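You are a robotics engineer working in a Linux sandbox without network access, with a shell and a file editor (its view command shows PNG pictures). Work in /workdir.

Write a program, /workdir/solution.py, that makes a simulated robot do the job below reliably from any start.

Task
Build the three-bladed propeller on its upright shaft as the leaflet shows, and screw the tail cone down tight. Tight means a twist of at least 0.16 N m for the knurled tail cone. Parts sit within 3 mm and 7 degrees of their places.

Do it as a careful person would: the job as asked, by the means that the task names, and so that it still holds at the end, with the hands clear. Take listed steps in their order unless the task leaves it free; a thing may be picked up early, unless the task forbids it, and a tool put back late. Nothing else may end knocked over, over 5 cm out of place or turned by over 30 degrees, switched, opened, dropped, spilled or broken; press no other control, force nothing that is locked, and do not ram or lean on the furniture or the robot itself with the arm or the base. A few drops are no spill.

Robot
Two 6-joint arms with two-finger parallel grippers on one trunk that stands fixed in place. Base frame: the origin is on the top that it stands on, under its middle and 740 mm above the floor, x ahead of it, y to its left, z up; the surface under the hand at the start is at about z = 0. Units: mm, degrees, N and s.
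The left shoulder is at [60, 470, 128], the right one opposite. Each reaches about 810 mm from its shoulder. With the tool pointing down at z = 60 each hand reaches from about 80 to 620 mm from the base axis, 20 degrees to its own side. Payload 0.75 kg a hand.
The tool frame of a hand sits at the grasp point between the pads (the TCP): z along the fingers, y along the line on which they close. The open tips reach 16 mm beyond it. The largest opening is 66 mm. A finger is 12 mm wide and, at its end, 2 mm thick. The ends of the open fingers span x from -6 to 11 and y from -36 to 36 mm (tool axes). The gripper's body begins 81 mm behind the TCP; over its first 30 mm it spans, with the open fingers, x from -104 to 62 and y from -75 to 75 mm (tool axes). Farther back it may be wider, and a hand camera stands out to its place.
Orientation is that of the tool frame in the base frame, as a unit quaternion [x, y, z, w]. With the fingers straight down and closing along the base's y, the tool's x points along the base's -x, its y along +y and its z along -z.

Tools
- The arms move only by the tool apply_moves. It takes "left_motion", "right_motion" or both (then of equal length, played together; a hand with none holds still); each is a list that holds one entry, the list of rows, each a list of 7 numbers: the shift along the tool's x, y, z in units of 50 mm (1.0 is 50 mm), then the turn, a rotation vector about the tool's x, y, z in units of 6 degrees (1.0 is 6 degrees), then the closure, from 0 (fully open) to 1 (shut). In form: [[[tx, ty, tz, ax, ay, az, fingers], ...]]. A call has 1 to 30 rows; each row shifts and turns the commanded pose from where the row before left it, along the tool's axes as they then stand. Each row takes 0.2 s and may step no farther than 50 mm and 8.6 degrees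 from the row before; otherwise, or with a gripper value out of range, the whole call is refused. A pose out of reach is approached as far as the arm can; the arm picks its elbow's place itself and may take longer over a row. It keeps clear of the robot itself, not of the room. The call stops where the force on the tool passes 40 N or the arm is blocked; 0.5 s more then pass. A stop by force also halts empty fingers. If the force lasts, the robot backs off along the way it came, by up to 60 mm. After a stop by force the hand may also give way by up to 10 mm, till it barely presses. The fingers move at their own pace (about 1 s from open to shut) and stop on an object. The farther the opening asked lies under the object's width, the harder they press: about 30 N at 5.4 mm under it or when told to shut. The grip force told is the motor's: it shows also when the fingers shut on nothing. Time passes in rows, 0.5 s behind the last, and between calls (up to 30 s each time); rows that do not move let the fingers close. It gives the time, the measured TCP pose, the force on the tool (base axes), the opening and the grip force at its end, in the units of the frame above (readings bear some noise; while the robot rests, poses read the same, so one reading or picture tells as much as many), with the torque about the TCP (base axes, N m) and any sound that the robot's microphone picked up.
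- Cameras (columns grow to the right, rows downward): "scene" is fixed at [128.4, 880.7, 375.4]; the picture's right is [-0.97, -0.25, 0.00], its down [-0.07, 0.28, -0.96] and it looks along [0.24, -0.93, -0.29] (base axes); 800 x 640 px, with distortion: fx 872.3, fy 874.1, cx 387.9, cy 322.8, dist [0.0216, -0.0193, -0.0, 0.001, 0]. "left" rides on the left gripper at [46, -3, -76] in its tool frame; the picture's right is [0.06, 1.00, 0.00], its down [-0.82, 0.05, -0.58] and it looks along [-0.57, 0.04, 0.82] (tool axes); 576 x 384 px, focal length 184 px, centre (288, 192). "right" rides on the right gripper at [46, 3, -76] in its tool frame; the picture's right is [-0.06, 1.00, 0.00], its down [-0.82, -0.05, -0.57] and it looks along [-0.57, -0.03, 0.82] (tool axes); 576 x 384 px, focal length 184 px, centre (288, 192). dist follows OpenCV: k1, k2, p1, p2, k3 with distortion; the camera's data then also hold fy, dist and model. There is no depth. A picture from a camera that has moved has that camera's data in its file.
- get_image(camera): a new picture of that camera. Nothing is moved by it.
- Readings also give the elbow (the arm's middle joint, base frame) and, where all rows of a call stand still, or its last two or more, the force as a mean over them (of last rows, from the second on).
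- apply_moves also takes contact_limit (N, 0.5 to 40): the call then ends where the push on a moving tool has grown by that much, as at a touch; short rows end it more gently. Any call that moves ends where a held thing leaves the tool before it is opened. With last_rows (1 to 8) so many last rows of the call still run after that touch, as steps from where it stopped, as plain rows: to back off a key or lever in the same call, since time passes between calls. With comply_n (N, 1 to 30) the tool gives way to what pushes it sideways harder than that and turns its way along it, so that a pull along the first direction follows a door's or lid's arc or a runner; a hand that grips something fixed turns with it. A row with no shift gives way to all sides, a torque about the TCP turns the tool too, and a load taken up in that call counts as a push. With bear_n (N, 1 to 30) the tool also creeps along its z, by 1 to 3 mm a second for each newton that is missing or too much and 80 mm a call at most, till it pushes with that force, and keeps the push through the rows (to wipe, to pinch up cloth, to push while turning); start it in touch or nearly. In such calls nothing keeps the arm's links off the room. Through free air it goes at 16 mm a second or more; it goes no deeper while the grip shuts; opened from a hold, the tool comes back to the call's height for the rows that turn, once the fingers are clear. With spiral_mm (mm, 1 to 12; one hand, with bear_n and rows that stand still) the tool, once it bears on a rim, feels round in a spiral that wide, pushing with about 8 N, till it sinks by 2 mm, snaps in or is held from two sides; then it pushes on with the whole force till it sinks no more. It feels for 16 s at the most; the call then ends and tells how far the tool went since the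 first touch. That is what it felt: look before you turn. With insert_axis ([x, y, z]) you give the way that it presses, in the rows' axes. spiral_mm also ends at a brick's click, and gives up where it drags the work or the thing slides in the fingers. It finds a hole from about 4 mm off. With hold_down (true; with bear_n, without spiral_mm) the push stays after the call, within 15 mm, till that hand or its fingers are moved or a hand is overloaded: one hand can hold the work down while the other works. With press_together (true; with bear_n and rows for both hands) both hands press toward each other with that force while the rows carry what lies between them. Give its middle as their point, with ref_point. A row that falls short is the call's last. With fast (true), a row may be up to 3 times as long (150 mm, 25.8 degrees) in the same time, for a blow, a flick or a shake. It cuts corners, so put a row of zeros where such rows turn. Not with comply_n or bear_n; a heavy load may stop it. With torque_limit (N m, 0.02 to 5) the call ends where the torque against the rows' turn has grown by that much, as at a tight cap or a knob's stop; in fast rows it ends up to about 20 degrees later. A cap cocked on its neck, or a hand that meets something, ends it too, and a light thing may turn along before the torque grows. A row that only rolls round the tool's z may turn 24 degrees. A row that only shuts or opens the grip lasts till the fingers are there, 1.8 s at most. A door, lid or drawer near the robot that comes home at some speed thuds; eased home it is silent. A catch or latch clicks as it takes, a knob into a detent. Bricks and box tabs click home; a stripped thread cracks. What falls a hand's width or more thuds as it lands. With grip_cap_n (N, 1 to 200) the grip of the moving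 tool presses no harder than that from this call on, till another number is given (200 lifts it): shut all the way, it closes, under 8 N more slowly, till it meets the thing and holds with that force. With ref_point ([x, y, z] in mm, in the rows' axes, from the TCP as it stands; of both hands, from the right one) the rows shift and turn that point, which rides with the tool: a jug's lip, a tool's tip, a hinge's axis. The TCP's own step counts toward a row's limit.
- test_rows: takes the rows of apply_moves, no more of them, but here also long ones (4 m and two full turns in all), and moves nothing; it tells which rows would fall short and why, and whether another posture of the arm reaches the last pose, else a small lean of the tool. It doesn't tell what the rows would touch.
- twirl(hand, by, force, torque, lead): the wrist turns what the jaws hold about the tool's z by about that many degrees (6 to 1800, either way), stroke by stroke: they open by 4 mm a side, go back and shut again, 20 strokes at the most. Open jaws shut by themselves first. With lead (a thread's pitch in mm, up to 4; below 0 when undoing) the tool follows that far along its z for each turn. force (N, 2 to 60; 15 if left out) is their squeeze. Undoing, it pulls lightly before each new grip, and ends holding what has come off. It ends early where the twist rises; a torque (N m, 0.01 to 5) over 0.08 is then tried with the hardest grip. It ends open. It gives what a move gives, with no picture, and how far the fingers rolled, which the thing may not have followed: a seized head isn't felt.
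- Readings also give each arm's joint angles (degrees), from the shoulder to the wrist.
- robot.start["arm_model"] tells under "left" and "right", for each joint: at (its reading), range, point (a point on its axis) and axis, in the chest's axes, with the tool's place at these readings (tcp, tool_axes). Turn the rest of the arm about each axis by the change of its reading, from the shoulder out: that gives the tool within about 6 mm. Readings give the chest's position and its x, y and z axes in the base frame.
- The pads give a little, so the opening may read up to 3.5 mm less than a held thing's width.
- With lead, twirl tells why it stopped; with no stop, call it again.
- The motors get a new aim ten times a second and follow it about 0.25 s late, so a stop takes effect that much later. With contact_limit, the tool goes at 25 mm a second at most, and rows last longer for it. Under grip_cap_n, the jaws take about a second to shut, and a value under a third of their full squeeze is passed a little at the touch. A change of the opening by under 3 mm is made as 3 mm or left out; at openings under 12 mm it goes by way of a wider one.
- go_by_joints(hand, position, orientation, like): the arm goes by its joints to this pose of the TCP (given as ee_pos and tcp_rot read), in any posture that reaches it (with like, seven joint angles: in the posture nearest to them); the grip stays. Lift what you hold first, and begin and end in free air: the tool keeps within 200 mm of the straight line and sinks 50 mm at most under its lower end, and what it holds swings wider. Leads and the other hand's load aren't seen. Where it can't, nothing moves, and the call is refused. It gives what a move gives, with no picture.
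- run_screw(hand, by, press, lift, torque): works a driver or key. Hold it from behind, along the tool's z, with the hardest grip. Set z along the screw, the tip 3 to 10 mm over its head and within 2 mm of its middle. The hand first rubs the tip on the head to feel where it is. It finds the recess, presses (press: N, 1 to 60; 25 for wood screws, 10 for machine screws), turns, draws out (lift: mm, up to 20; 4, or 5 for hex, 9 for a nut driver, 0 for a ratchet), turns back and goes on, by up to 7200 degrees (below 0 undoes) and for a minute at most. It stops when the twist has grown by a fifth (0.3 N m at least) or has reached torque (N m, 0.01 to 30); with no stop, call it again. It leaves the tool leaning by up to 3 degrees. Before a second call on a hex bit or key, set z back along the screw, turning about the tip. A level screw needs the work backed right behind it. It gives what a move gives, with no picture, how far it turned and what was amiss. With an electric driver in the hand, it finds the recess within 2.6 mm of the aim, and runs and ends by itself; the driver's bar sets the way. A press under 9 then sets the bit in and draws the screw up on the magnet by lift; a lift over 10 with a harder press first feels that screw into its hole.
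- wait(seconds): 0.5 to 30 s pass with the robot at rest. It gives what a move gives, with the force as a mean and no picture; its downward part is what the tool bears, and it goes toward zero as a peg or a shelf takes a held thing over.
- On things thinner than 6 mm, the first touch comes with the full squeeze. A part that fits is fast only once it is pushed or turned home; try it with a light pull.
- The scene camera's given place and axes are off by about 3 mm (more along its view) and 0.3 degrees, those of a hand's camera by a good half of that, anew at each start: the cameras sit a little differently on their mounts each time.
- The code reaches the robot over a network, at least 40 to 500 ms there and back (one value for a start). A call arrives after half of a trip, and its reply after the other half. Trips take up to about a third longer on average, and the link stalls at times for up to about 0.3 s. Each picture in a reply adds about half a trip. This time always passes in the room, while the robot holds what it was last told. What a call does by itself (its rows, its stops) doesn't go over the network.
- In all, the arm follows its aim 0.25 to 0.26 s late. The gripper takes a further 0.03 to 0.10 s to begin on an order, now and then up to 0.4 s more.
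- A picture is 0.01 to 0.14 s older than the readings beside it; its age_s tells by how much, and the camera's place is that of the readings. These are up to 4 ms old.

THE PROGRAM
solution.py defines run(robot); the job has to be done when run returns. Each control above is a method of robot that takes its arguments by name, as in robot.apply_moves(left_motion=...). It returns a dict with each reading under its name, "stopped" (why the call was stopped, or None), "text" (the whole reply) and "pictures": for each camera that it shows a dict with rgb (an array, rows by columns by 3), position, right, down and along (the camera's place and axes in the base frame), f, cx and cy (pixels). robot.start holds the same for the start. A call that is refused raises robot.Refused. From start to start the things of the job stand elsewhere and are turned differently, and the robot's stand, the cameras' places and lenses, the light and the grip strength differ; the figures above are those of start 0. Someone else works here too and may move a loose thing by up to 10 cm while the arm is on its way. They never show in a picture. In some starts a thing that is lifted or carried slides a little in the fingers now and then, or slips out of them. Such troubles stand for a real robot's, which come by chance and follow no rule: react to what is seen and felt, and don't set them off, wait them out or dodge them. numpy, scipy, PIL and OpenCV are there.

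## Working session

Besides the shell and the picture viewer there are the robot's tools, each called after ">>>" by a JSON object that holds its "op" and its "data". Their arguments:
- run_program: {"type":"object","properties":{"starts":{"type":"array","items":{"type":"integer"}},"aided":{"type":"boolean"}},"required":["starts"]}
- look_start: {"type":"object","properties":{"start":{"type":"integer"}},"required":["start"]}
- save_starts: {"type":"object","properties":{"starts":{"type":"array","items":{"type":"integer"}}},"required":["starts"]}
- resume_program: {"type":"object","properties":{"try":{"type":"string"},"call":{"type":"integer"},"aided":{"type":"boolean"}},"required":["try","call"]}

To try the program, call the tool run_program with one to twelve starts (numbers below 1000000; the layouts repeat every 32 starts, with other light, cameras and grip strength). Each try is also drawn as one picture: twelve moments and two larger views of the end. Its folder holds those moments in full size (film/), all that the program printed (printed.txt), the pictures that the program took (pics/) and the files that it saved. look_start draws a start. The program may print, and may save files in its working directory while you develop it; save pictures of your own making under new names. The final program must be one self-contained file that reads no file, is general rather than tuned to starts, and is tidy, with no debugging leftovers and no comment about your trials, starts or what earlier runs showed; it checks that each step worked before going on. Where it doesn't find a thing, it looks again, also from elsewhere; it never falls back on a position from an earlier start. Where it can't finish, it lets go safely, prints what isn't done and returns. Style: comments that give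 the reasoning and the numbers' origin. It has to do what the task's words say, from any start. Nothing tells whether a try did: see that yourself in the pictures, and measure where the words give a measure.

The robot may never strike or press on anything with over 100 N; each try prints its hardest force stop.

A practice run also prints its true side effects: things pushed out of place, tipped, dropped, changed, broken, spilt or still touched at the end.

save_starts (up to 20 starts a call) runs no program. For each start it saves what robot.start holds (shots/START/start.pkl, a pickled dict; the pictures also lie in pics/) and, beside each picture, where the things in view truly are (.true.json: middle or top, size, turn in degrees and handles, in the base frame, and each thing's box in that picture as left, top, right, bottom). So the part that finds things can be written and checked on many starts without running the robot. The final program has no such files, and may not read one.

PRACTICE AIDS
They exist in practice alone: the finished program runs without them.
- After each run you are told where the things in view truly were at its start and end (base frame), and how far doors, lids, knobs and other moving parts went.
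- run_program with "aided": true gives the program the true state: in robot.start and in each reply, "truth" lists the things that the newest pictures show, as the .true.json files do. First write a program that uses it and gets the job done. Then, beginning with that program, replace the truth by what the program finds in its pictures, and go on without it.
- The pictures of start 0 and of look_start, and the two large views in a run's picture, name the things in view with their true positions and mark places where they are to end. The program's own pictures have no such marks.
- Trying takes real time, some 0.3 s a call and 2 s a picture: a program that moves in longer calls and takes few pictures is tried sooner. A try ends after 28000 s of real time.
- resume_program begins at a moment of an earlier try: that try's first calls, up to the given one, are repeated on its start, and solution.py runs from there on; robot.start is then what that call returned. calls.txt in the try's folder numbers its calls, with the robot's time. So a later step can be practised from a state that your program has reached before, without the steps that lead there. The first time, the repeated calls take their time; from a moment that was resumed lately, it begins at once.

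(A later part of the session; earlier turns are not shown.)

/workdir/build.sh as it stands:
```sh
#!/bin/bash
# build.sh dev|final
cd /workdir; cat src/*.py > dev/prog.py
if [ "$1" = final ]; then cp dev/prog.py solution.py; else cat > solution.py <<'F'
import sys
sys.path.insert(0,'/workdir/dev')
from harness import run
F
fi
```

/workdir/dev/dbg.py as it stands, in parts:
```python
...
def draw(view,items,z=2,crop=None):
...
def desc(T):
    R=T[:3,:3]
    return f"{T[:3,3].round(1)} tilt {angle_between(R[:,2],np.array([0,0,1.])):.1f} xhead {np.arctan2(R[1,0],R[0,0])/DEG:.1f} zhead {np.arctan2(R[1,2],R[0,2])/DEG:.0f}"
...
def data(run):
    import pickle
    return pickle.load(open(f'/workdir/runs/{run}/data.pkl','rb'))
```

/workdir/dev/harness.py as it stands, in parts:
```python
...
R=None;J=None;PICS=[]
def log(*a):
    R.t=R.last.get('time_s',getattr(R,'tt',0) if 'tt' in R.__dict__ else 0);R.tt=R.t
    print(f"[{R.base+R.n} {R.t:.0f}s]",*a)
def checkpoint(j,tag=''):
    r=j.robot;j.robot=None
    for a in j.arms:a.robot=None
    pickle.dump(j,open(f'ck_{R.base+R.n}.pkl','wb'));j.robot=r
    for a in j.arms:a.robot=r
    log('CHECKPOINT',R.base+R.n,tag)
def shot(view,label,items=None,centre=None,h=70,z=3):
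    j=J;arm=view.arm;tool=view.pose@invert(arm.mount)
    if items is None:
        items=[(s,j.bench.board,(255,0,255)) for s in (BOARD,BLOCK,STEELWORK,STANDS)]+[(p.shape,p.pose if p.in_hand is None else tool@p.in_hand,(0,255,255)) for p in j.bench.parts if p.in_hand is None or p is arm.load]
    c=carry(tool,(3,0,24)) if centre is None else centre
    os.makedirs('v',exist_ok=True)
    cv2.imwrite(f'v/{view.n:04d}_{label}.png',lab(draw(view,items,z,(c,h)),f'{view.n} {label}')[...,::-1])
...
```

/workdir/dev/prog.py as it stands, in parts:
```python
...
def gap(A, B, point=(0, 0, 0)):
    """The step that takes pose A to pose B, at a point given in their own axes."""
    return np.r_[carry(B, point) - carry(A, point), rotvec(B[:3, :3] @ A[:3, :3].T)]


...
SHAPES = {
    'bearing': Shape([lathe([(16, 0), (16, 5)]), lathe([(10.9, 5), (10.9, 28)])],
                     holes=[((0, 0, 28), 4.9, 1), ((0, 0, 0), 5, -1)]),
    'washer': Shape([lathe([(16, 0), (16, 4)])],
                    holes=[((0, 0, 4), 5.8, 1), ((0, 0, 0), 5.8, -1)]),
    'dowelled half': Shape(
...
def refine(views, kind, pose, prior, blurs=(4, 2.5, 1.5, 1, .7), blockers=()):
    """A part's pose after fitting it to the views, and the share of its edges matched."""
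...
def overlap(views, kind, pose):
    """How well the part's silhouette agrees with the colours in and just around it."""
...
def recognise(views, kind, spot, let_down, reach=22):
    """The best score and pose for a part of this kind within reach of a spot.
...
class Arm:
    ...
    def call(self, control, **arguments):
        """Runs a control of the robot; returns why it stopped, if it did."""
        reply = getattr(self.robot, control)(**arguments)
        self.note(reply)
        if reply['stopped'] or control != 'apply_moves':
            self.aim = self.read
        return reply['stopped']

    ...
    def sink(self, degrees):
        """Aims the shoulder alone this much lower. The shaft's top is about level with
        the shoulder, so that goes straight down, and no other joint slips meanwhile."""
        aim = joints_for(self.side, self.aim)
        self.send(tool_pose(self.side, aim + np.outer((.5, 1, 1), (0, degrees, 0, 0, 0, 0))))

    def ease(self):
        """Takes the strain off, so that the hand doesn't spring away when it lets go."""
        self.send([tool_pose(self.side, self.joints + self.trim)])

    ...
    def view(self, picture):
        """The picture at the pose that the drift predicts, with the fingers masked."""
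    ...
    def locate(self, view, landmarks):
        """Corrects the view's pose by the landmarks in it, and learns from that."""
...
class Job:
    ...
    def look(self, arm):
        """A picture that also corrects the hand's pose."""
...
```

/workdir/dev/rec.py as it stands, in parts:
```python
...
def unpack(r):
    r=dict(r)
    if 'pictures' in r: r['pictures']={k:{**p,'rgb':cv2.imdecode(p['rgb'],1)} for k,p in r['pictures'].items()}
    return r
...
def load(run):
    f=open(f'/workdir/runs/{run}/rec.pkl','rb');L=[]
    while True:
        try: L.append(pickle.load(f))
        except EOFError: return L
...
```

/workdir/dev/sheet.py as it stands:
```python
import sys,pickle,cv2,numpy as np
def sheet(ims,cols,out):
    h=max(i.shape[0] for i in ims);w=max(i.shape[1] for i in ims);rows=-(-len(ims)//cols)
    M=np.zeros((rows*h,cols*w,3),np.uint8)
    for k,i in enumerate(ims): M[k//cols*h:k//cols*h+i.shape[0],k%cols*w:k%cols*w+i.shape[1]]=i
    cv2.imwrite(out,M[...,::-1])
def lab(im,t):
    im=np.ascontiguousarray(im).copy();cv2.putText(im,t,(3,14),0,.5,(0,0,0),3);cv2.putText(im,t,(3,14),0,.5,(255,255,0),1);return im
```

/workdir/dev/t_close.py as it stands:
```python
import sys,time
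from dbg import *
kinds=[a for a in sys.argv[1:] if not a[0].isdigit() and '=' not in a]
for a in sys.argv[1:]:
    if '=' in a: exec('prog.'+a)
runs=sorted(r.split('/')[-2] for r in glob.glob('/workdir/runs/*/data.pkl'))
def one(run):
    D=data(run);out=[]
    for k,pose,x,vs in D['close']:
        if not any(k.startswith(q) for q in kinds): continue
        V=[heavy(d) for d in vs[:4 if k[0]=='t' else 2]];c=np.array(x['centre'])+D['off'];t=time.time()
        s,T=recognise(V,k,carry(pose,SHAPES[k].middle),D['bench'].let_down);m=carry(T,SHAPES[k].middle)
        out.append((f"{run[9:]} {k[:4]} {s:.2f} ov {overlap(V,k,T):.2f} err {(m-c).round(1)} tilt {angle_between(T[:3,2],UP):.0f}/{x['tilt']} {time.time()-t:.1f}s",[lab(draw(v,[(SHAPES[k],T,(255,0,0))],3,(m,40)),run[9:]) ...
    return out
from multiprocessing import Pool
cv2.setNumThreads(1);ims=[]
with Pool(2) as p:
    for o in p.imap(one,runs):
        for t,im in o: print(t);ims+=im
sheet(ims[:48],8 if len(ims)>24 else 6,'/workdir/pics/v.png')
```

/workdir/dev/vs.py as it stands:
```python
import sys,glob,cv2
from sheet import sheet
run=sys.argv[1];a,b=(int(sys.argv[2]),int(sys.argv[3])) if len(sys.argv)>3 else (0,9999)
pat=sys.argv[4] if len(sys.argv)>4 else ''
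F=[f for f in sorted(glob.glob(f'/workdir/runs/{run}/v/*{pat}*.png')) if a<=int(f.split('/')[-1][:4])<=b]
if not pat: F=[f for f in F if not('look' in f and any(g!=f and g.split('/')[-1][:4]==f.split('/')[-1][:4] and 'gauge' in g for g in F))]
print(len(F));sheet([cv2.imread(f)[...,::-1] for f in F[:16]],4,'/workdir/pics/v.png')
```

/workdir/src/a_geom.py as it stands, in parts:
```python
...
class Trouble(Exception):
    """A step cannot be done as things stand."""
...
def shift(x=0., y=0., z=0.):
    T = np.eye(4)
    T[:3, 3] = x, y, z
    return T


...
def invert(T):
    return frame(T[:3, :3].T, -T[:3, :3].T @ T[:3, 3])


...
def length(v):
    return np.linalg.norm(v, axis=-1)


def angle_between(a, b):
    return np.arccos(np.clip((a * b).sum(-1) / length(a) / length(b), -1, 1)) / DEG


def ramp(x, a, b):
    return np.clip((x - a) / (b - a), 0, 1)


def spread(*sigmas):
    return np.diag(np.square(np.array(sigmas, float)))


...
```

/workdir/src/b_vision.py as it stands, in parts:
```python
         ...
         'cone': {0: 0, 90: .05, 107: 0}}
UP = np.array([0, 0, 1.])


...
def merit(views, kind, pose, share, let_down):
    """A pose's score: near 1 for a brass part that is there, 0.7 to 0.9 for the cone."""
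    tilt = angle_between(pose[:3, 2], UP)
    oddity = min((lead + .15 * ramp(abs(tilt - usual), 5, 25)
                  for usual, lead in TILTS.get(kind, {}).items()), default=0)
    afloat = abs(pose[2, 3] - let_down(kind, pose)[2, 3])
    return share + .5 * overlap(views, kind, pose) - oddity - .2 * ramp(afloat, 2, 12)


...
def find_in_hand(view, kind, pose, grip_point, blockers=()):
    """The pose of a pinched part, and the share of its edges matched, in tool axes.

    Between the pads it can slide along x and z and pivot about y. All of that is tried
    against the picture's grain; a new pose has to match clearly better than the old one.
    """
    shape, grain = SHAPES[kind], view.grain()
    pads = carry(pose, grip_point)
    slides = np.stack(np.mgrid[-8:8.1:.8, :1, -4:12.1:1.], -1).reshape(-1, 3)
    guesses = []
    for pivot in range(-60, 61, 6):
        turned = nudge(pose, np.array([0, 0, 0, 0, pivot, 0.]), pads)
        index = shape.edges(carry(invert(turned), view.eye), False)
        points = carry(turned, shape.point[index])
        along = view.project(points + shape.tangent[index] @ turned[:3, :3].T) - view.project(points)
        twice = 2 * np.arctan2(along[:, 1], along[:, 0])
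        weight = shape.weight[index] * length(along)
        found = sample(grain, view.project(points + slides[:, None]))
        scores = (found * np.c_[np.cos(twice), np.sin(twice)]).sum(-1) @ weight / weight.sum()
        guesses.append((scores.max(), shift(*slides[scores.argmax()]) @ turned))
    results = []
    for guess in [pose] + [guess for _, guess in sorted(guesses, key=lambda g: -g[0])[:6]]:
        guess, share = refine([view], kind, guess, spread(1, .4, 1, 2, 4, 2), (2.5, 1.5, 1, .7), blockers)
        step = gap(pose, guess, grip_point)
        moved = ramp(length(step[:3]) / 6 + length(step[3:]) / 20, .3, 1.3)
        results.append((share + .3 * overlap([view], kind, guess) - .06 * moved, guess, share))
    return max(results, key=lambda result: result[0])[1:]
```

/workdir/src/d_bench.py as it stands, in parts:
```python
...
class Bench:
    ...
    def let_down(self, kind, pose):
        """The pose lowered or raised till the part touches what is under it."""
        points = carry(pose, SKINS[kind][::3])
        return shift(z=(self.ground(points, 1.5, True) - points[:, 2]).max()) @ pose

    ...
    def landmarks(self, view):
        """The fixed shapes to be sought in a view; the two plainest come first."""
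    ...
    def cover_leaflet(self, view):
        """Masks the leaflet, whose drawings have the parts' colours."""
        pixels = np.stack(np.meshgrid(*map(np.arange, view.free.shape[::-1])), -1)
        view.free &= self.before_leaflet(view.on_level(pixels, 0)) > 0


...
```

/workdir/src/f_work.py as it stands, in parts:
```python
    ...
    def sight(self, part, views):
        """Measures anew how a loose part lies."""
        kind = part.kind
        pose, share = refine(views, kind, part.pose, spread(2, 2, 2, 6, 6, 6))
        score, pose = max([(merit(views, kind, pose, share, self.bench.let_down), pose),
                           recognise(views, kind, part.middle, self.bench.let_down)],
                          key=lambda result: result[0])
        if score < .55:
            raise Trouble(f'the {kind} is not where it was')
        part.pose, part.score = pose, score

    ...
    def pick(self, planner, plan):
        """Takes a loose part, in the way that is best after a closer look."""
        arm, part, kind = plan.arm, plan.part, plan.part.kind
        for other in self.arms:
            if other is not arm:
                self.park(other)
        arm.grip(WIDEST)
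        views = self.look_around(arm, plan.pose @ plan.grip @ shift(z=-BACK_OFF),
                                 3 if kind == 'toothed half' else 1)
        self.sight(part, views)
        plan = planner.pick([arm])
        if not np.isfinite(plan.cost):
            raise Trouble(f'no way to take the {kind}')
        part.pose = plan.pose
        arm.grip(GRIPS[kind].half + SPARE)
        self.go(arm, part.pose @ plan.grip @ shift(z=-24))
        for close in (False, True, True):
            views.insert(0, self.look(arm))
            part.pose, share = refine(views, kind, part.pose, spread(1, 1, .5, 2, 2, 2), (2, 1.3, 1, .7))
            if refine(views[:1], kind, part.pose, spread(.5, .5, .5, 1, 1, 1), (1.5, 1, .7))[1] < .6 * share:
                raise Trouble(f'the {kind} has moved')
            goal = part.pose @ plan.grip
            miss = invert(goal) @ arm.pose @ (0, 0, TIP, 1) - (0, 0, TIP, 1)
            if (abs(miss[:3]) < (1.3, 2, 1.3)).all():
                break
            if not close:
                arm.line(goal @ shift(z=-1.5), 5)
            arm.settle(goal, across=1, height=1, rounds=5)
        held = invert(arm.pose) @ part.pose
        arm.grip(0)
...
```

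View /workdir/pics/v.png

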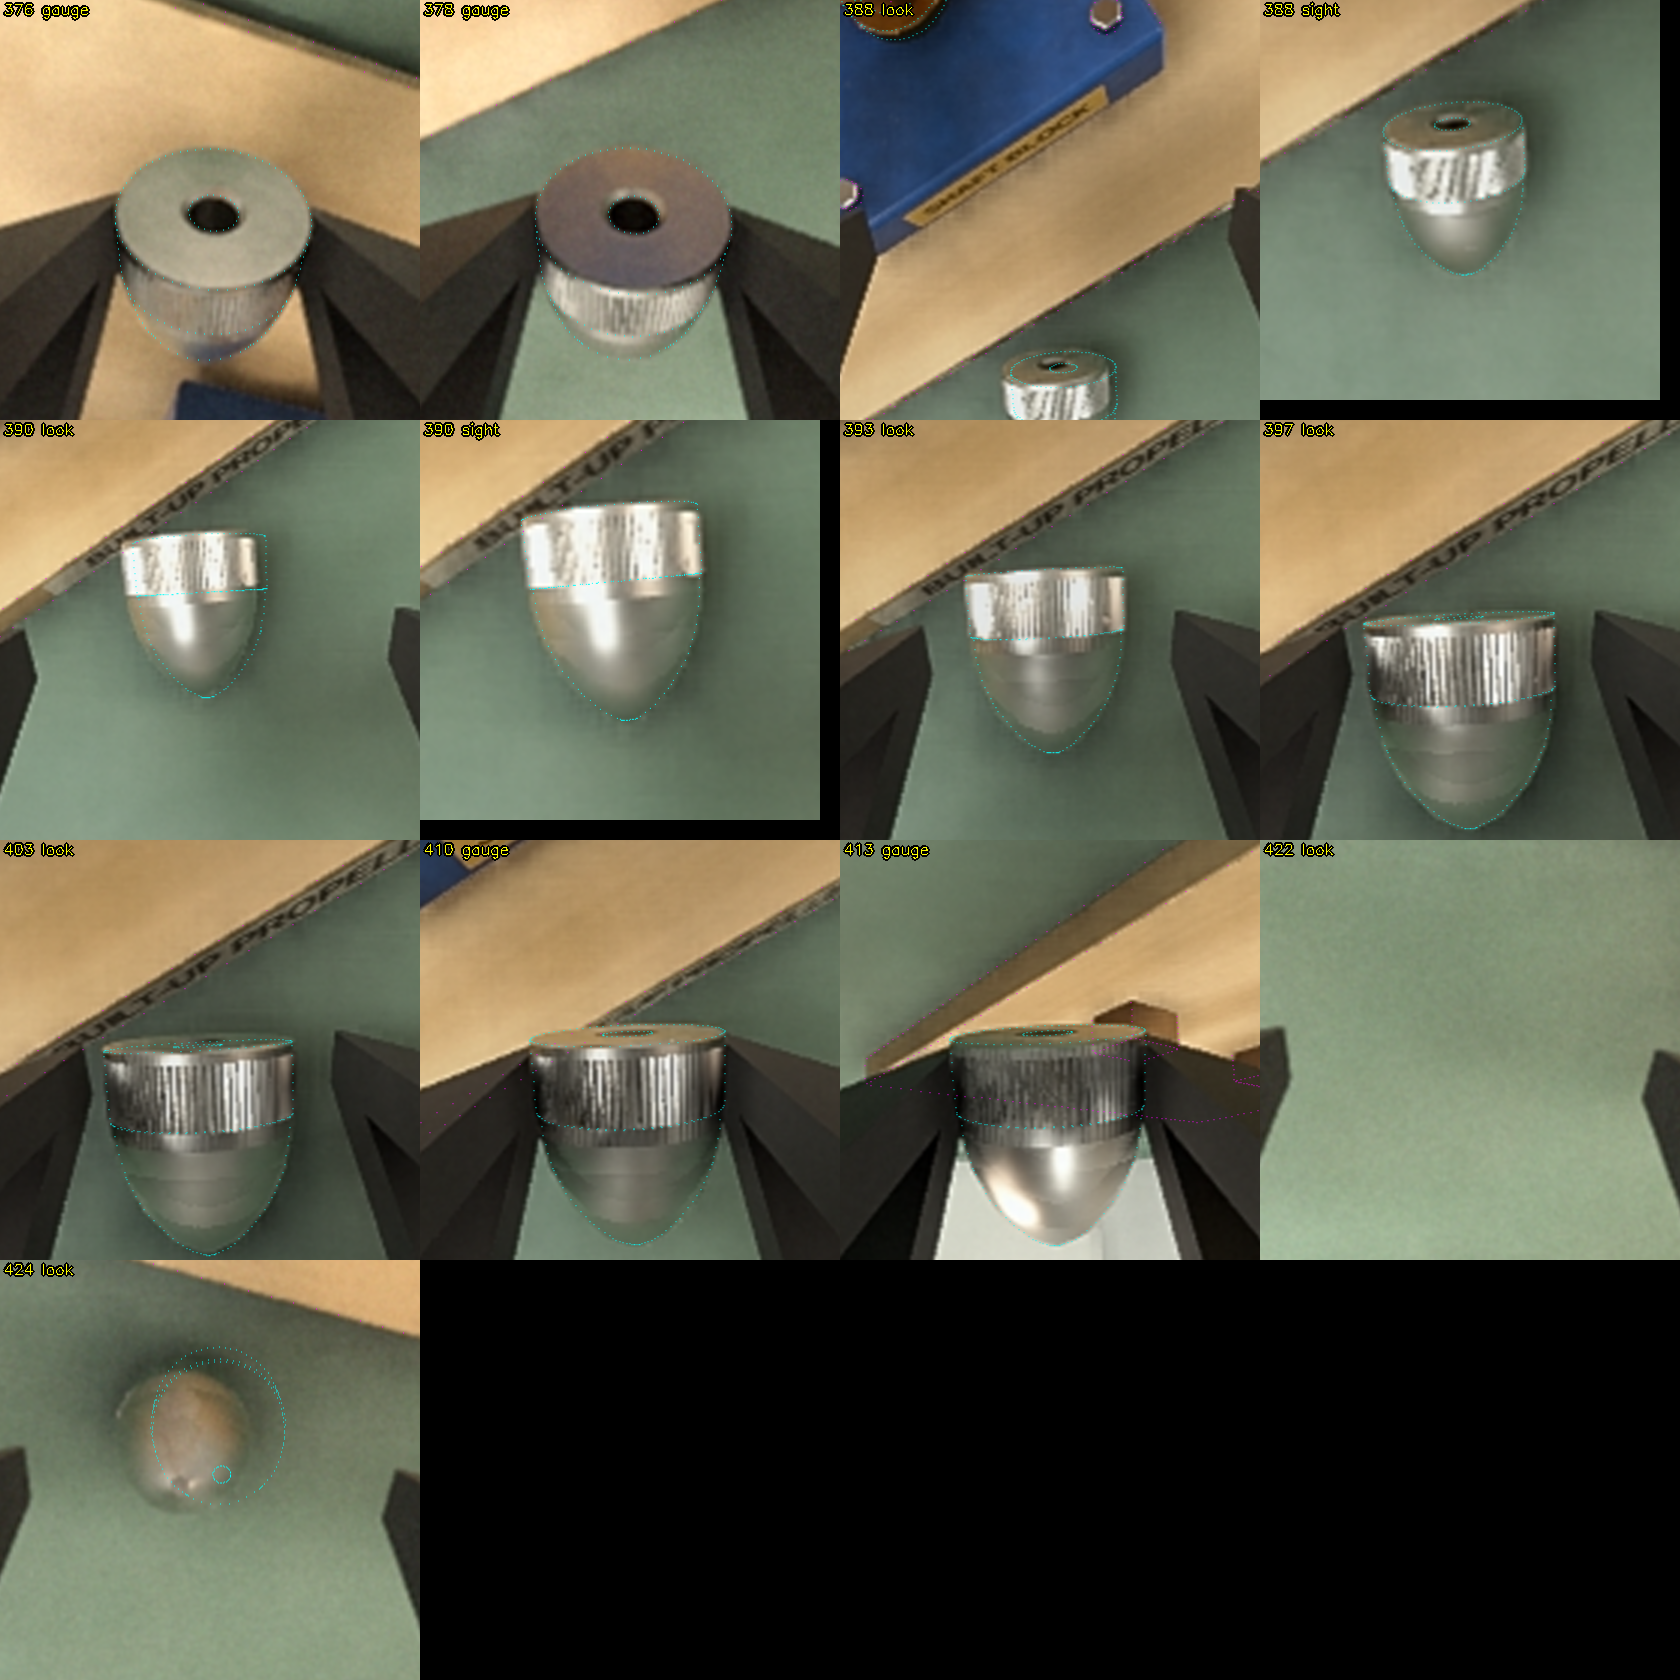

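```bash
cd /workdir/dev && export OMP_NUM_THREADS=1 OPENBLAS_NUM_THREADS=1 && cat >> dbg.py <<'E'
def views_at(run,ck,calls,base):
    """located views of a run's pictures, with the state of checkpoint ck"""
    import pickle,rec
    j=pickle.load(open(f'/workdir/runs/{run}/ck_{ck}.pkl','rb'));L=rec.load(run);V=[]
    for n in calls:
        name,k,r=L[n-base];side=k['camera'];arm=[a for a in j.arms if a.side==side][0]
        arm.half=[x[2][side+'_grip_width'] for x in L[:n-base] if side+'_grip_width' in x[2]][-1]/2
        v=arm.view(rec.unpack(r)['pictures'][side]);arm.locate(v,j.bench.landmarks(v));j.bench.cover_leaflet(v);v.arm=arm;V.append(v)
    return j,V
E
cat > t25.py <<'E'
from dbg import *
j,V=views_at('016_start3',419,[424,422],360)
cone=[p for p in j.bench.parts if p.kind=='cone'][0]
ims=[]
for W in (V,V[::-1],V[1:]):
    s,T=recognise(W,'cone',cone.middle,j.bench.let_down);print(s,desc(T))
    ims+=[draw(v,[(cone.shape,T,(255,0,0))],5,(cone.middle,40)) for v in V]
T,s=refine(V,'cone',shift(186+3,-67+9,0),spread(4,4,1,1,1,1));print(s,overlap(V,'cone',T),desc(T),j.bench.board[:3,3])
ims+=[draw(v,[(cone.shape,T,(255,0,0))],5,(cone.middle,40)) for v in V]
sheet(ims,4,'/workdir/pics/v.png')
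E
python t25.py
```

```text
0.502910126530818 [191.2 -58.1   0.8] tilt 2.8 xhead 1.0 zhead -110
0.504872887861274 [191.2 -58.3   0.8] tilt 2.2 xhead 1.7 zhead -108
0.6158082248662583 [191.3 -58.8  -1. ] tilt 5.2 xhead -3.3 zhead -107
0.41519412047134246 0.172026528524922 [191.  -58.8   0.8] tilt 0.3 xhead -0.0 zhead -105 [325.09  32.73   0.  ]
```

View /workdir/pics/v.png

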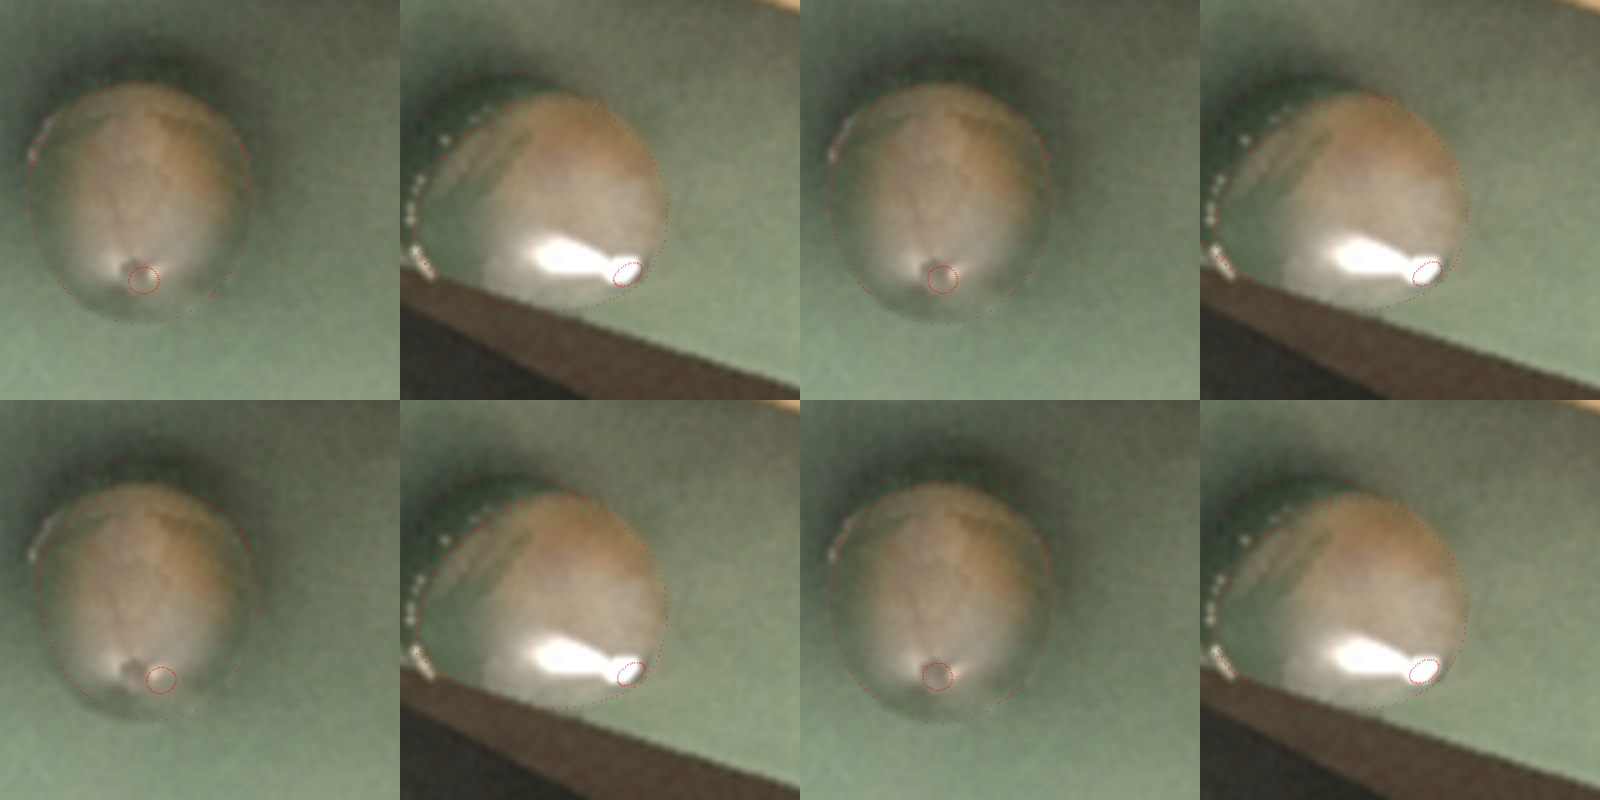

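```bash
cd /workdir && python - <<'E'
p='src/b_vision.py';s=open(p).read()
s=s.replace('''UP = np.array([0, 0, 1.])
''','''# Scores under these mean that the part is not there; an empty place gives less than 0.
CONVINCING = {kind: .55 for kind in SHAPES} | {'cone': .3}
UP = np.array([0, 0, 1.])
''')
s=s.replace("0.7 to 0.9 for the cone","0.5 to 0.9 for the cone")
open(p,'w').write(s)
p='src/f_work.py';s=open(p).read()
s=s.replace('''        if score < .55:
            raise Trouble(f'the {kind} is not where it was')
''','''        if score < CONVINCING[kind]:
            raise Trouble(f'the {kind} is not where it was')
        if kind == 'cone' and angle_between(pose[:3, 2], UP) < 10:
            # From above it barely shows, so it helps to know that it stands flat.
            pose, _ = refine(views, kind, self.bench.let_down(kind, shift(*pose[:3, 3])),
                             spread(2, 2, .3, .3, .3, .1))
''')
s=s.replace("3 if kind == 'toothed half' else 1)","3 if kind in ('toothed half', 'cone') else 1)")
s=s.replace('''            part.pose, share = refine(views, kind, part.pose, spread(1, 1, .5, 2, 2, 2), (2, 1.3, 1, .7))
            if refine(views[:1], kind, part.pose, spread(.5, .5, .5, 1, 1, 1), (1.5, 1, .7))[1] < .6 * share:
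                raise Trouble(f'the {kind} has moved')
''','''            part.pose, _ = refine(views, kind, part.pose, spread(1, 1, .5, 1, 1, 2), (2, 1.3, 1, .7))
            pose, share = refine(views[:1], kind, part.pose, spread(.5, .5, .5, 1, 1, 1), (1.5, 1, .7))
            if merit(views[:1], kind, pose, share, self.bench.let_down) < CONVINCING[kind] - .1:
                raise Trouble(f'the {kind} has moved')
''')
open(p,'w').write(s)
E
./build.sh dev; echo "016_start3 419" > dev/resume.txt
```

```text
(no output)
```

>>> {"op": "resume_program", "data": {"try": "016_start3", "call": 59}}

```text
start 3: the program ran to its end; ended at 112 s after 1 calls; force stops 1, the hardest at 62 N; side effects: none; picture: runs/017_start3/film.png
truly, at the start (base frame, mm): flanged stern bearing middle [326.0, -78.0, 26.0], turned -89.0 degrees; red thrust washer middle [270.0, 230.0, 22.0], turned -90.0 degrees; dowelled hub half middle [360.0, 155.0, 29.0], turned -90.0 degrees; propeller vane middle [207.0, -173.0, 13.0], turned 167.0 degrees; propeller vane middle [308.0, -195.0, 18.0], turned 115.0 degrees; propeller vane middle [473.0, -35.0, 13.0], turned 29.0 degrees; toothed hub half middle [432.0, 214.0, 22.0], turned 178.0 degrees; knurled tail cone middle [434.0, 87.0, 26.0], turned -134.0 degrees; blue shaft block middle [320.0, 25.0, 64.0], turned -90.0 degrees; propeller board middle [345.0, 25.0, 18.0], turned -90.0 degrees; propeller leaflet middle [629.0, 37.0, 133.0], turned -91.0 degrees; yellow duster middle [328.0, 506.0, 13.0], its own corners [[216.0, 430.0, 1.0], [433.0, 436.0, 1.0], [429.0, 591.0, 1.0], [228.0, 590.0, 1.0]], 40% lying open
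truly, at the end (base frame, mm): flanged stern bearing middle [320.0, 25.0, 52.0], turned 55.0 degrees; red thrust washer middle [270.0, 230.0, 22.0], turned -90.0 degrees; dowelled hub half middle [360.0, 155.0, 29.0], turned -90.0 degrees; propeller vane middle [207.0, -173.0, 13.0], turned 167.0 degrees; propeller vane middle [308.0, -195.0, 18.0], turned 115.0 degrees; propeller vane middle [473.0, -35.0, 13.0], turned 29.0 degrees; toothed hub half middle [432.0, 214.0, 22.0], turned 178.0 degrees; knurled tail cone middle [434.0, 87.0, 26.0], turned -134.0 degrees; yellow duster middle [328.0, 506.0, 13.0], its own corners [[216.0, 430.0, 1.0], [433.0, 436.0, 1.0], [429.0, 591.0, 1.0], [228.0, 590.0, 1.0]], 40% lying open; blue shaft block middle [320.0, 25.0, 64.0], turned -90.0 degrees; propeller board middle [345.0, 25.0, 18.0], turned -90.0 degrees; propeller leaflet middle [629.0, 37.0, 133.0], turned -91.0 degrees
Traceback (most recent call last):
  File "/workdir/dev/prog.py", line 804, in drive
    self.send(tool_pose(self.side, [*ahead, *[ahead[-1]] * dwell, path[-1]] + self.trim))
    ~~~~~~~~~^^^^^^^^^^^^^^^^^^^^^^^^^^^^^^^^^^^^^^^^^^^^^^^^^^^^^^^^^^^^^^^^^^^^^^^^^^^^
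  File "/workdir/dev/prog.py", line 796, in send
    raise Trouble(stopped.split(';')[0])
prog.Trouble: stopped in row 15 (right hand): the force on the tool passed its limit at 62 N (the readings are from after the stop)
```

>>> {"op": "resume_program", "data": {"try": "016_start3", "call": 419}}

```text
start 3: the program ran to its end; ended at 1002 s after 154 calls; force stops 0; side effects: lp cone is still touched; picture: runs/018_start3/film.png
truly, at the start (base frame, mm): flanged stern bearing middle [326.0, -78.0, 26.0], turned -89.0 degrees; red thrust washer middle [270.0, 230.0, 22.0], turned -90.0 degrees; dowelled hub half middle [360.0, 155.0, 29.0], turned -90.0 degrees; propeller vane middle [207.0, -173.0, 13.0], turned 167.0 degrees; propeller vane middle [308.0, -195.0, 18.0], turned 115.0 degrees; propeller vane middle [473.0, -35.0, 13.0], turned 29.0 degrees; toothed hub half middle [432.0, 214.0, 22.0], turned 178.0 degrees; knurled tail cone middle [434.0, 87.0, 26.0], turned -134.0 degrees; blue shaft block middle [320.0, 25.0, 64.0], turned -90.0 degrees; propeller board middle [345.0, 25.0, 18.0], turned -90.0 degrees; propeller leaflet middle [629.0, 37.0, 133.0], turned -91.0 degrees; yellow duster middle [328.0, 506.0, 13.0], its own corners [[216.0, 430.0, 1.0], [433.0, 436.0, 1.0], [429.0, 591.0, 1.0], [228.0, 590.0, 1.0]], 40% lying open
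truly, at the end (base frame, mm): flanged stern bearing middle [321.0, 25.0, 52.0], turned 70.0 degrees; dowelled hub half middle [320.0, 24.0, 81.0], turned 137.0 degrees; propeller vane middle [286.0, 56.0, 84.0], turned 138.0 degrees; propeller vane middle [365.0, 38.0, 84.0], turned 18.0 degrees; propeller vane middle [310.0, -21.0, 84.0], turned -102.0 degrees; toothed hub half middle [321.0, 24.0, 92.0], turned -102.0 degrees; knurled tail cone middle [320.0, 25.0, 129.0], turned 122.0 degrees; blue shaft block middle [320.0, 25.0, 64.0], turned -90.0 degrees; propeller board middle [345.0, 25.0, 18.0], turned -90.0 degrees; propeller leaflet middle [629.0, 37.0, 133.0], turned -91.0 degrees
Traceback (most recent call last):
  File "/workdir/dev/prog.py", line 1614, in advance
    self.mount(plan.arm)
    ~~~~~~~~~~^^^^^^^^^^
  File "/workdir/dev/exp.py", line 16, in mount
    raise Trouble('stop')
prog.Trouble: stop
```

```bash
cd /workdir && grep -v -E "^  |Traceback" runs/018_start3/log.txt; cd dev; python vs.py 018_start3 374 999 gauge
```

```text
[419 709s] CHECKPOINT 419 cone
[419 709s] === PLAN cone left cost 0.8 at [195. -66.   0.] lean 0 grip 0
[426 709s] sight cone 0.49 [190.4 -58.6   0.3] tilt 0.1 xhead -0.0 zhead -97
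[436 740s] grip left 0 -> 15.4 33.0
[438 740s] gauge 0.55 [-10.    0.6  12. ] [0. 0. 0.]
[438 740s] picked cone left cost 0.6 at [190. -59.   0.] lean 0 grip 0
[438 740s] set_down [130.  20.   0.] tilt 0.0 xhead 0.0 zhead 0
[440 740s] gauge 0.44 [-11.2   0.9  12.9] [-0.8 -1.  -0.7]
[446 764s] CHECKPOINT 446 cone
[446 764s] === PLAN cone left cost 0.8 at [128.  21.   0.] lean 0 grip 0
[454 764s] sight cone 0.48 [116.1  31.5   0.4] tilt 0.1 xhead 0.0 zhead 124
[463 764s] look left False play [0. 0. 0. 0. 0. 0.]
[465 764s] look left False play [0. 0. 0. 0. 0. 0.]
[466 801s] grip left 0 -> 15.25 33.1
[468 801s] gauge 0.58 [-14.2   1.1  16.3] [0. 0. 0.]
[468 801s] picked cone left cost 0.6 at [116.  32.   0.] lean 0 grip 0
[468 801s] set_down [130.  20.   0.] tilt 0.0 xhead 0.0 zhead 0
[470 801s] gauge 0.49 [-14.1   1.5  16.3] [-1.1  0.7 -1. ]
[476 826s] CHECKPOINT 476 cone
[476 826s] === PLAN cone left cost 0.8 at [129.  22.   0.] lean 0 grip 0
[484 826s] sight cone 0.52 [115.8  34.7   0.3] tilt 0.1 xhead 0.0 zhead 136
[491 826s] look left False play [0. 0. 0. 0. 0. 0.]
[492 857s] grip left 0 -> 15.25 33.2
[494 857s] gauge 0.57 [-14.    0.9  15.9] [0. 0. 0.]
[494 857s] picked cone left cost 0.6 at [116.  35.   0.] lean 0 grip 0
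[494 857s] set_down [130.  20.   0.] tilt 0.0 xhead 0.0 zhead 0
[496 857s] gauge 0.47 [-12.3   0.9  14. ] [-0.4 -3.6 -0.5]
[502 882s] CHECKPOINT 502 cone
[502 882s] === PLAN cone left cost 0.8 at [129.  24.   0.] lean 0 grip 0
[510 882s] sight cone 0.45 [121.3  36.4   0.2] tilt 0.0 xhead -0.0 zhead 76
[517 907s] grip left 0 -> 15.25 33.5
[519 907s] gauge 0.49 [-12.8   0.8  17. ] [0. 0. 0.]
[519 907s] picked cone left cost 0.6 at [121.  36.   0.] lean 0 grip 0
[519 907s] set_down [130.  20.   0.] tilt 0.0 xhead 0.0 zhead 0
[521 907s] gauge 0.61 [ 1.8  0.2 19. ] [ 1.  43.1  0.4]
[527 930s] CHECKPOINT 527 cone
[527 930s] === PLAN cone left cost 0.8 at [132.  17.   0.] lean 0 grip 0
[535 930s] sight cone 0.46 [131.6  18.4   0.3] tilt 0.0 xhead 0.0 zhead 134
[542 930s] look left False play [0. 0. 0. 0. 0. 0.]
[545 964s] grip left 0 -> 15.25 33.4
[547 964s] gauge 0.54 [-0.8  0.1 18.3] [0. 0. 0.]
[547 964s] picked cone left cost 0.6 at [132.  18.   0.] lean 0 grip 0
[547 964s] CHECKPOINT 547 cone in hand
[549 964s] gauge 0.60 [-0.6 -0.1 18.2] [ 0.2 -0.2  0. ]
[552 964s] gauge 0.63 [-0.4 -0.1 17.6] [ 0.1 -1.   0.1]
[557 964s] gauge 0.60 [-0.4 -0.  17.9] [-0.1 -0.3  0.1]
[560 964s] gauge 0.62 [-0.4 -0.  17.9] [-0.1 -0.2  0.1]
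[564 964s] gauge 0.59 [-0.4 -0.1 17.8] [ 0.1 -0.6  0.2]
[564 964s] joints [-60.24  34.71  56.24   3.11  89.65 106.82]
[564 964s] CHECKPOINT 564 lined up
[565 993s] above [ 0.6  0.1 18.2  0.2  0.5 -0. ]
[565 993s] [0.8, -1.2, 1.5]
[566 994s] above [ 0.5  0.1 16.3  0.3  0.6 -0.1]
[566 994s] [-2.8, 5.0, 0.8]
[567 996s] above [ 0.2 -0.3 13.   0.6  0.8 -0.1]
[567 996s] [-6.2, 11.1, -0.5]
[568 997s] above [-1.5 -0.7  9.   0.8  1.2 -0.2]
[568 997s] [-4.9, 7.5, 2.4]
[569 998s] above [-1.4 -0.7  9.   0.8  1.2 -0.2]
[569 998s] [-5.7, 8.6, 5.1]
[570 999s] above [-1.4 -0.7  9.   0.8  1.2 -0.2]
[570 999s] [-4.2, 2.2, 11.7]
[571 1001s] above [-1.4 -0.7  9.   0.8  1.2 -0.1]
[571 1001s] [-4.3, 6.1, 14.1]
[572 1002s] above [-1.3 -0.7  8.9  1.   1.4 -0.1]
[572 1002s] [-11.7, 20.2, 12.0]
[573 1002s] gauge 0.54 [-0.4  0.  17.8] [-0.8  1.6  0.4]
[573 1002s] above [ 0.1  0.1  8.8  0.8 -1.1 -0.3]
[573 1002s] CHECKPOINT 573 sunk
prog.Trouble: stop
[573 1002s] wall 478.16334223747253 robot 448.1129891872406
15
```

View /workdir/pics/v.png

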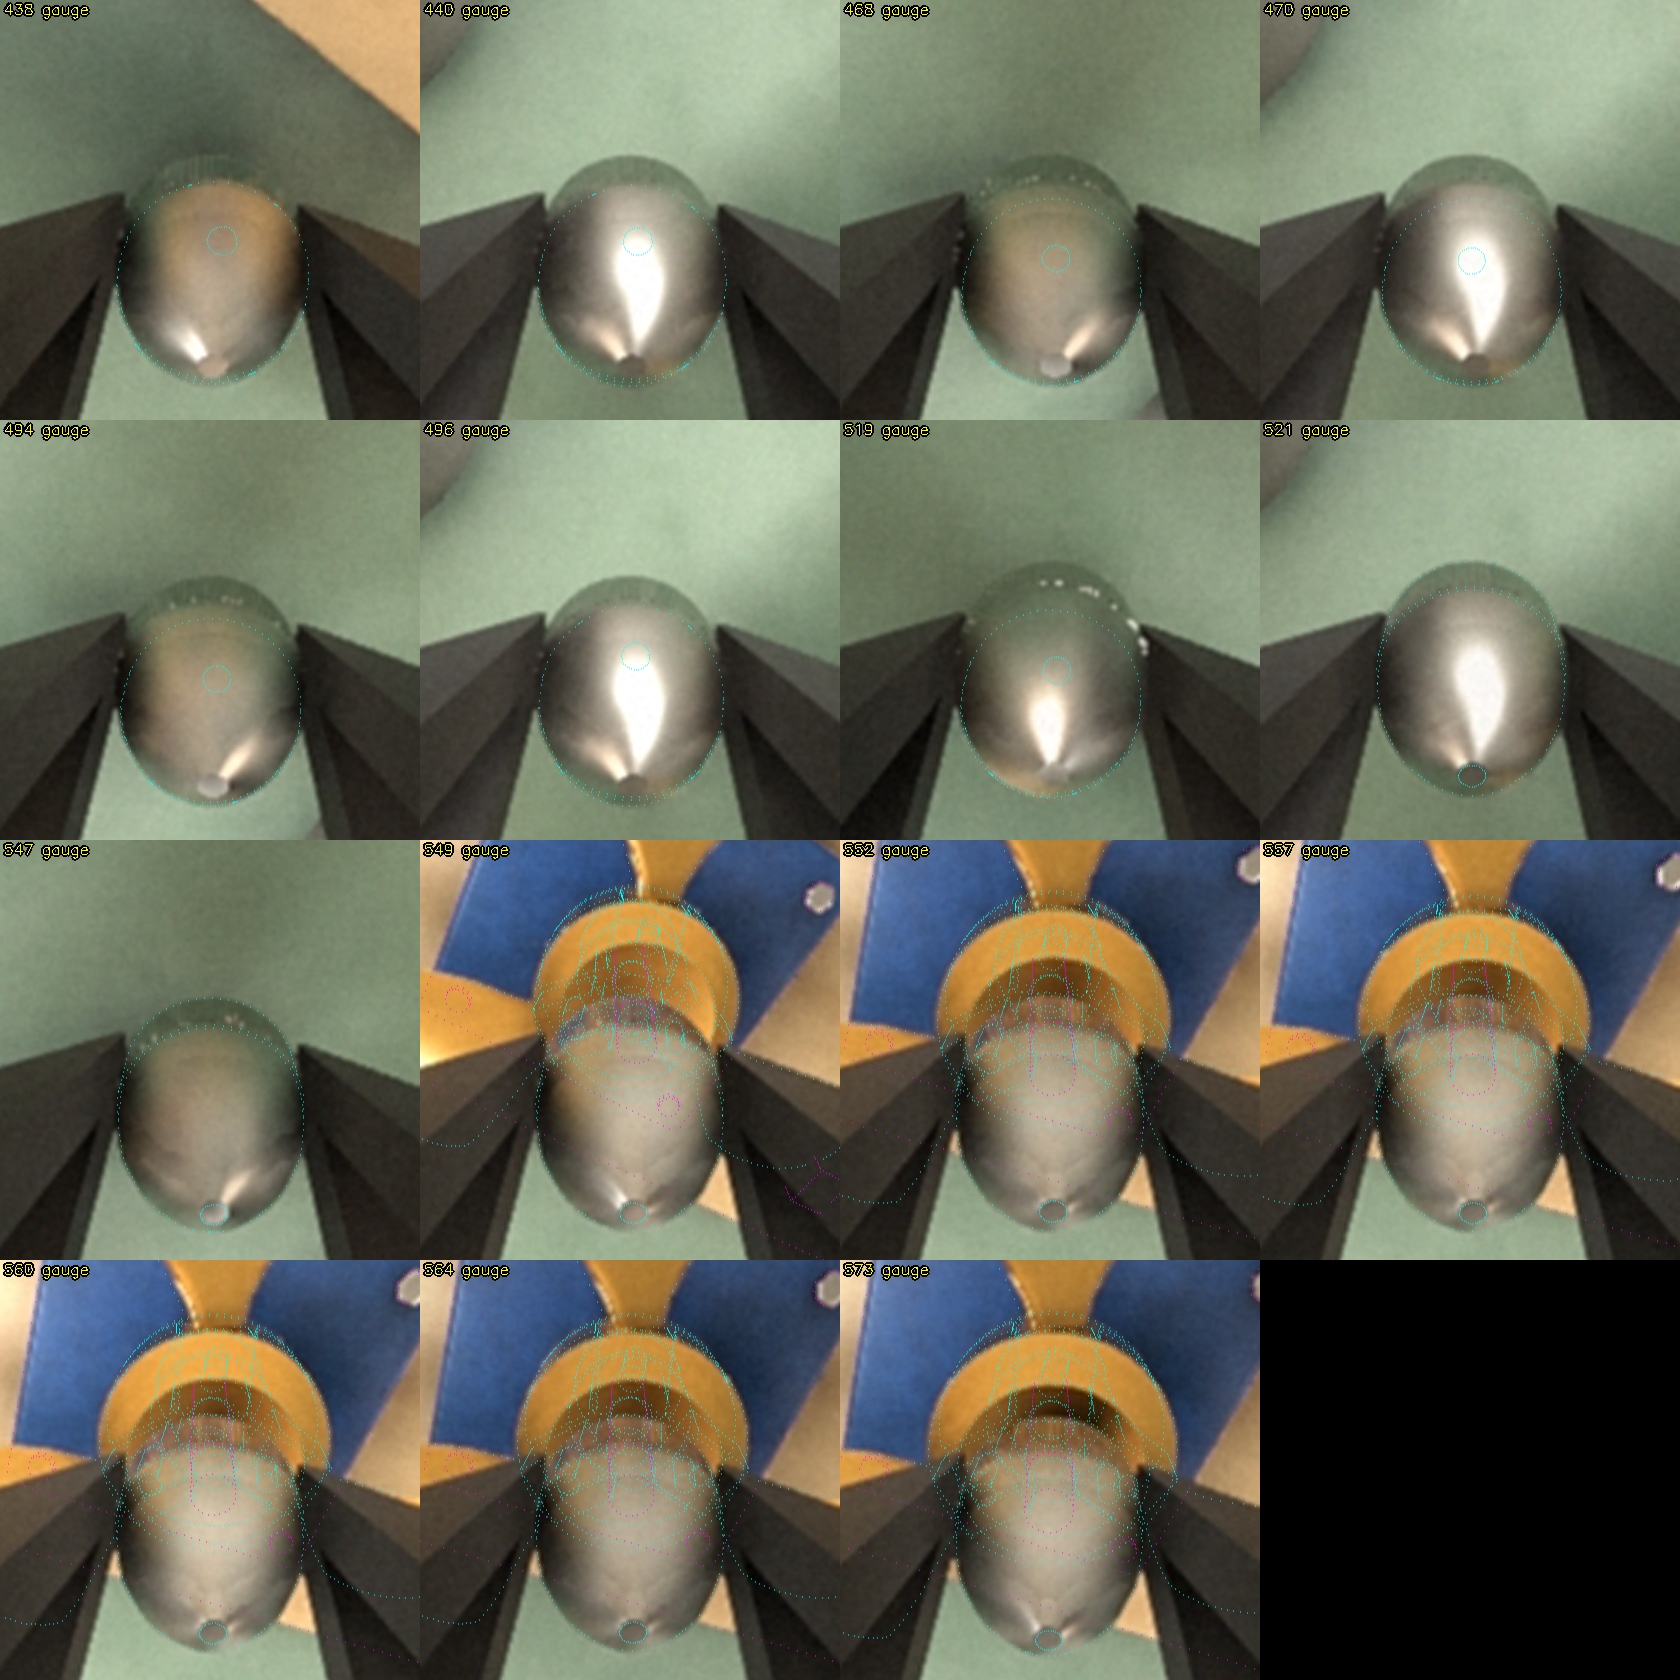

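```bash
cd /workdir
python - <<'E'
p='src/b_vision.py';s=open(p).read()
s=s.replace('''        moved = ramp(length(step[:3]) / 6 + length(step[3:]) / 20, .3, 1.3)
        results.append((share + .3 * overlap([view], kind, guess) - .06 * moved, guess, share))
''','''        doubt = .07 * ramp(length(step[:3]), 2, 8) + .2 * ramp(length(step[3:]), 5, 40)
        results.append((share + .3 * overlap([view], kind, guess) - doubt, guess, share))
''')
open(p,'w').write(s)
E
./build.sh dev; echo "018_start3 573" > dev/resume.txt; cat > dev/exp.py <<'E'
from harness import *
def main(j,R):
    arm=j.arms[0];part=arm.load;seat=j.seat
    arm.ease();arm.sink(.8);log(R.last['left_wrist_force'])
    for i in range(3):
        st=arm.call('twirl',hand='left',by=360,force=15,torque=.25,lead=1.5)
        log(st,R.last['text'] if i==0 else R.last['text'].split('time_s')[0],{k:v for k,v in R.last.items() if k.startswith('left_') and 'elbow' not in k})
        if i==0: log(R.last.keys())
        v=j.look(arm)
        T,s=refine([v],'cone',shift(z=8-2*i)@seat,spread(.3,.3,3,.5,.5,.1))
        log('cone',s,gap(seat,T),'hand',gap(seat@invert(part.in_hand),arm.pose))
        shot(v,'cone',[(part.shape,T,(0,255,255))])
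    checkpoint(j)
E
```

```text
(no output)
```

>>> {"op": "resume_program", "data": {"try": "018_start3", "call": 573}}

```text
start 3: the program ran to its end; ended at 1007 s after 8 calls; force stops 0; side effects: none; picture: runs/019_start3/film.png
truly, at the start (base frame, mm): flanged stern bearing middle [326.0, -78.0, 26.0], turned -89.0 degrees; red thrust washer middle [270.0, 230.0, 22.0], turned -90.0 degrees; dowelled hub half middle [360.0, 155.0, 29.0], turned -90.0 degrees; propeller vane middle [207.0, -173.0, 13.0], turned 167.0 degrees; propeller vane middle [308.0, -195.0, 18.0], turned 115.0 degrees; propeller vane middle [473.0, -35.0, 13.0], turned 29.0 degrees; toothed hub half middle [432.0, 214.0, 22.0], turned 178.0 degrees; knurled tail cone middle [434.0, 87.0, 26.0], turned -134.0 degrees; blue shaft block middle [320.0, 25.0, 64.0], turned -90.0 degrees; propeller board middle [345.0, 25.0, 18.0], turned -90.0 degrees; propeller leaflet middle [629.0, 37.0, 133.0], turned -91.0 degrees; yellow duster middle [328.0, 506.0, 13.0], its own corners [[216.0, 430.0, 1.0], [433.0, 436.0, 1.0], [429.0, 591.0, 1.0], [228.0, 590.0, 1.0]], 40% lying open
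truly, at the end (base frame, mm): flanged stern bearing middle [321.0, 25.0, 52.0], turned 70.0 degrees; dowelled hub half middle [320.0, 25.0, 81.0], turned 139.0 degrees; propeller vane middle [286.0, 56.0, 85.0], turned 137.0 degrees; propeller vane middle [365.0, 40.0, 85.0], turned 19.0 degrees; toothed hub half middle [320.0, 25.0, 92.0], turned -101.0 degrees; knurled tail cone middle [75.0, 25.0, 14.0], turned 56.0 degrees; blue shaft block middle [320.0, 25.0, 64.0], turned -90.0 degrees; propeller board middle [345.0, 25.0, 18.0], turned -90.0 degrees; propeller leaflet middle [629.0, 37.0, 133.0], turned -91.0 degrees; yellow duster middle [328.0, 506.0, 13.0], its own corners [[216.0, 430.0, 1.0], [433.0, 436.0, 1.0], [429.0, 591.0, 1.0], [228.0, 590.0, 1.0]], 40% lying open
```

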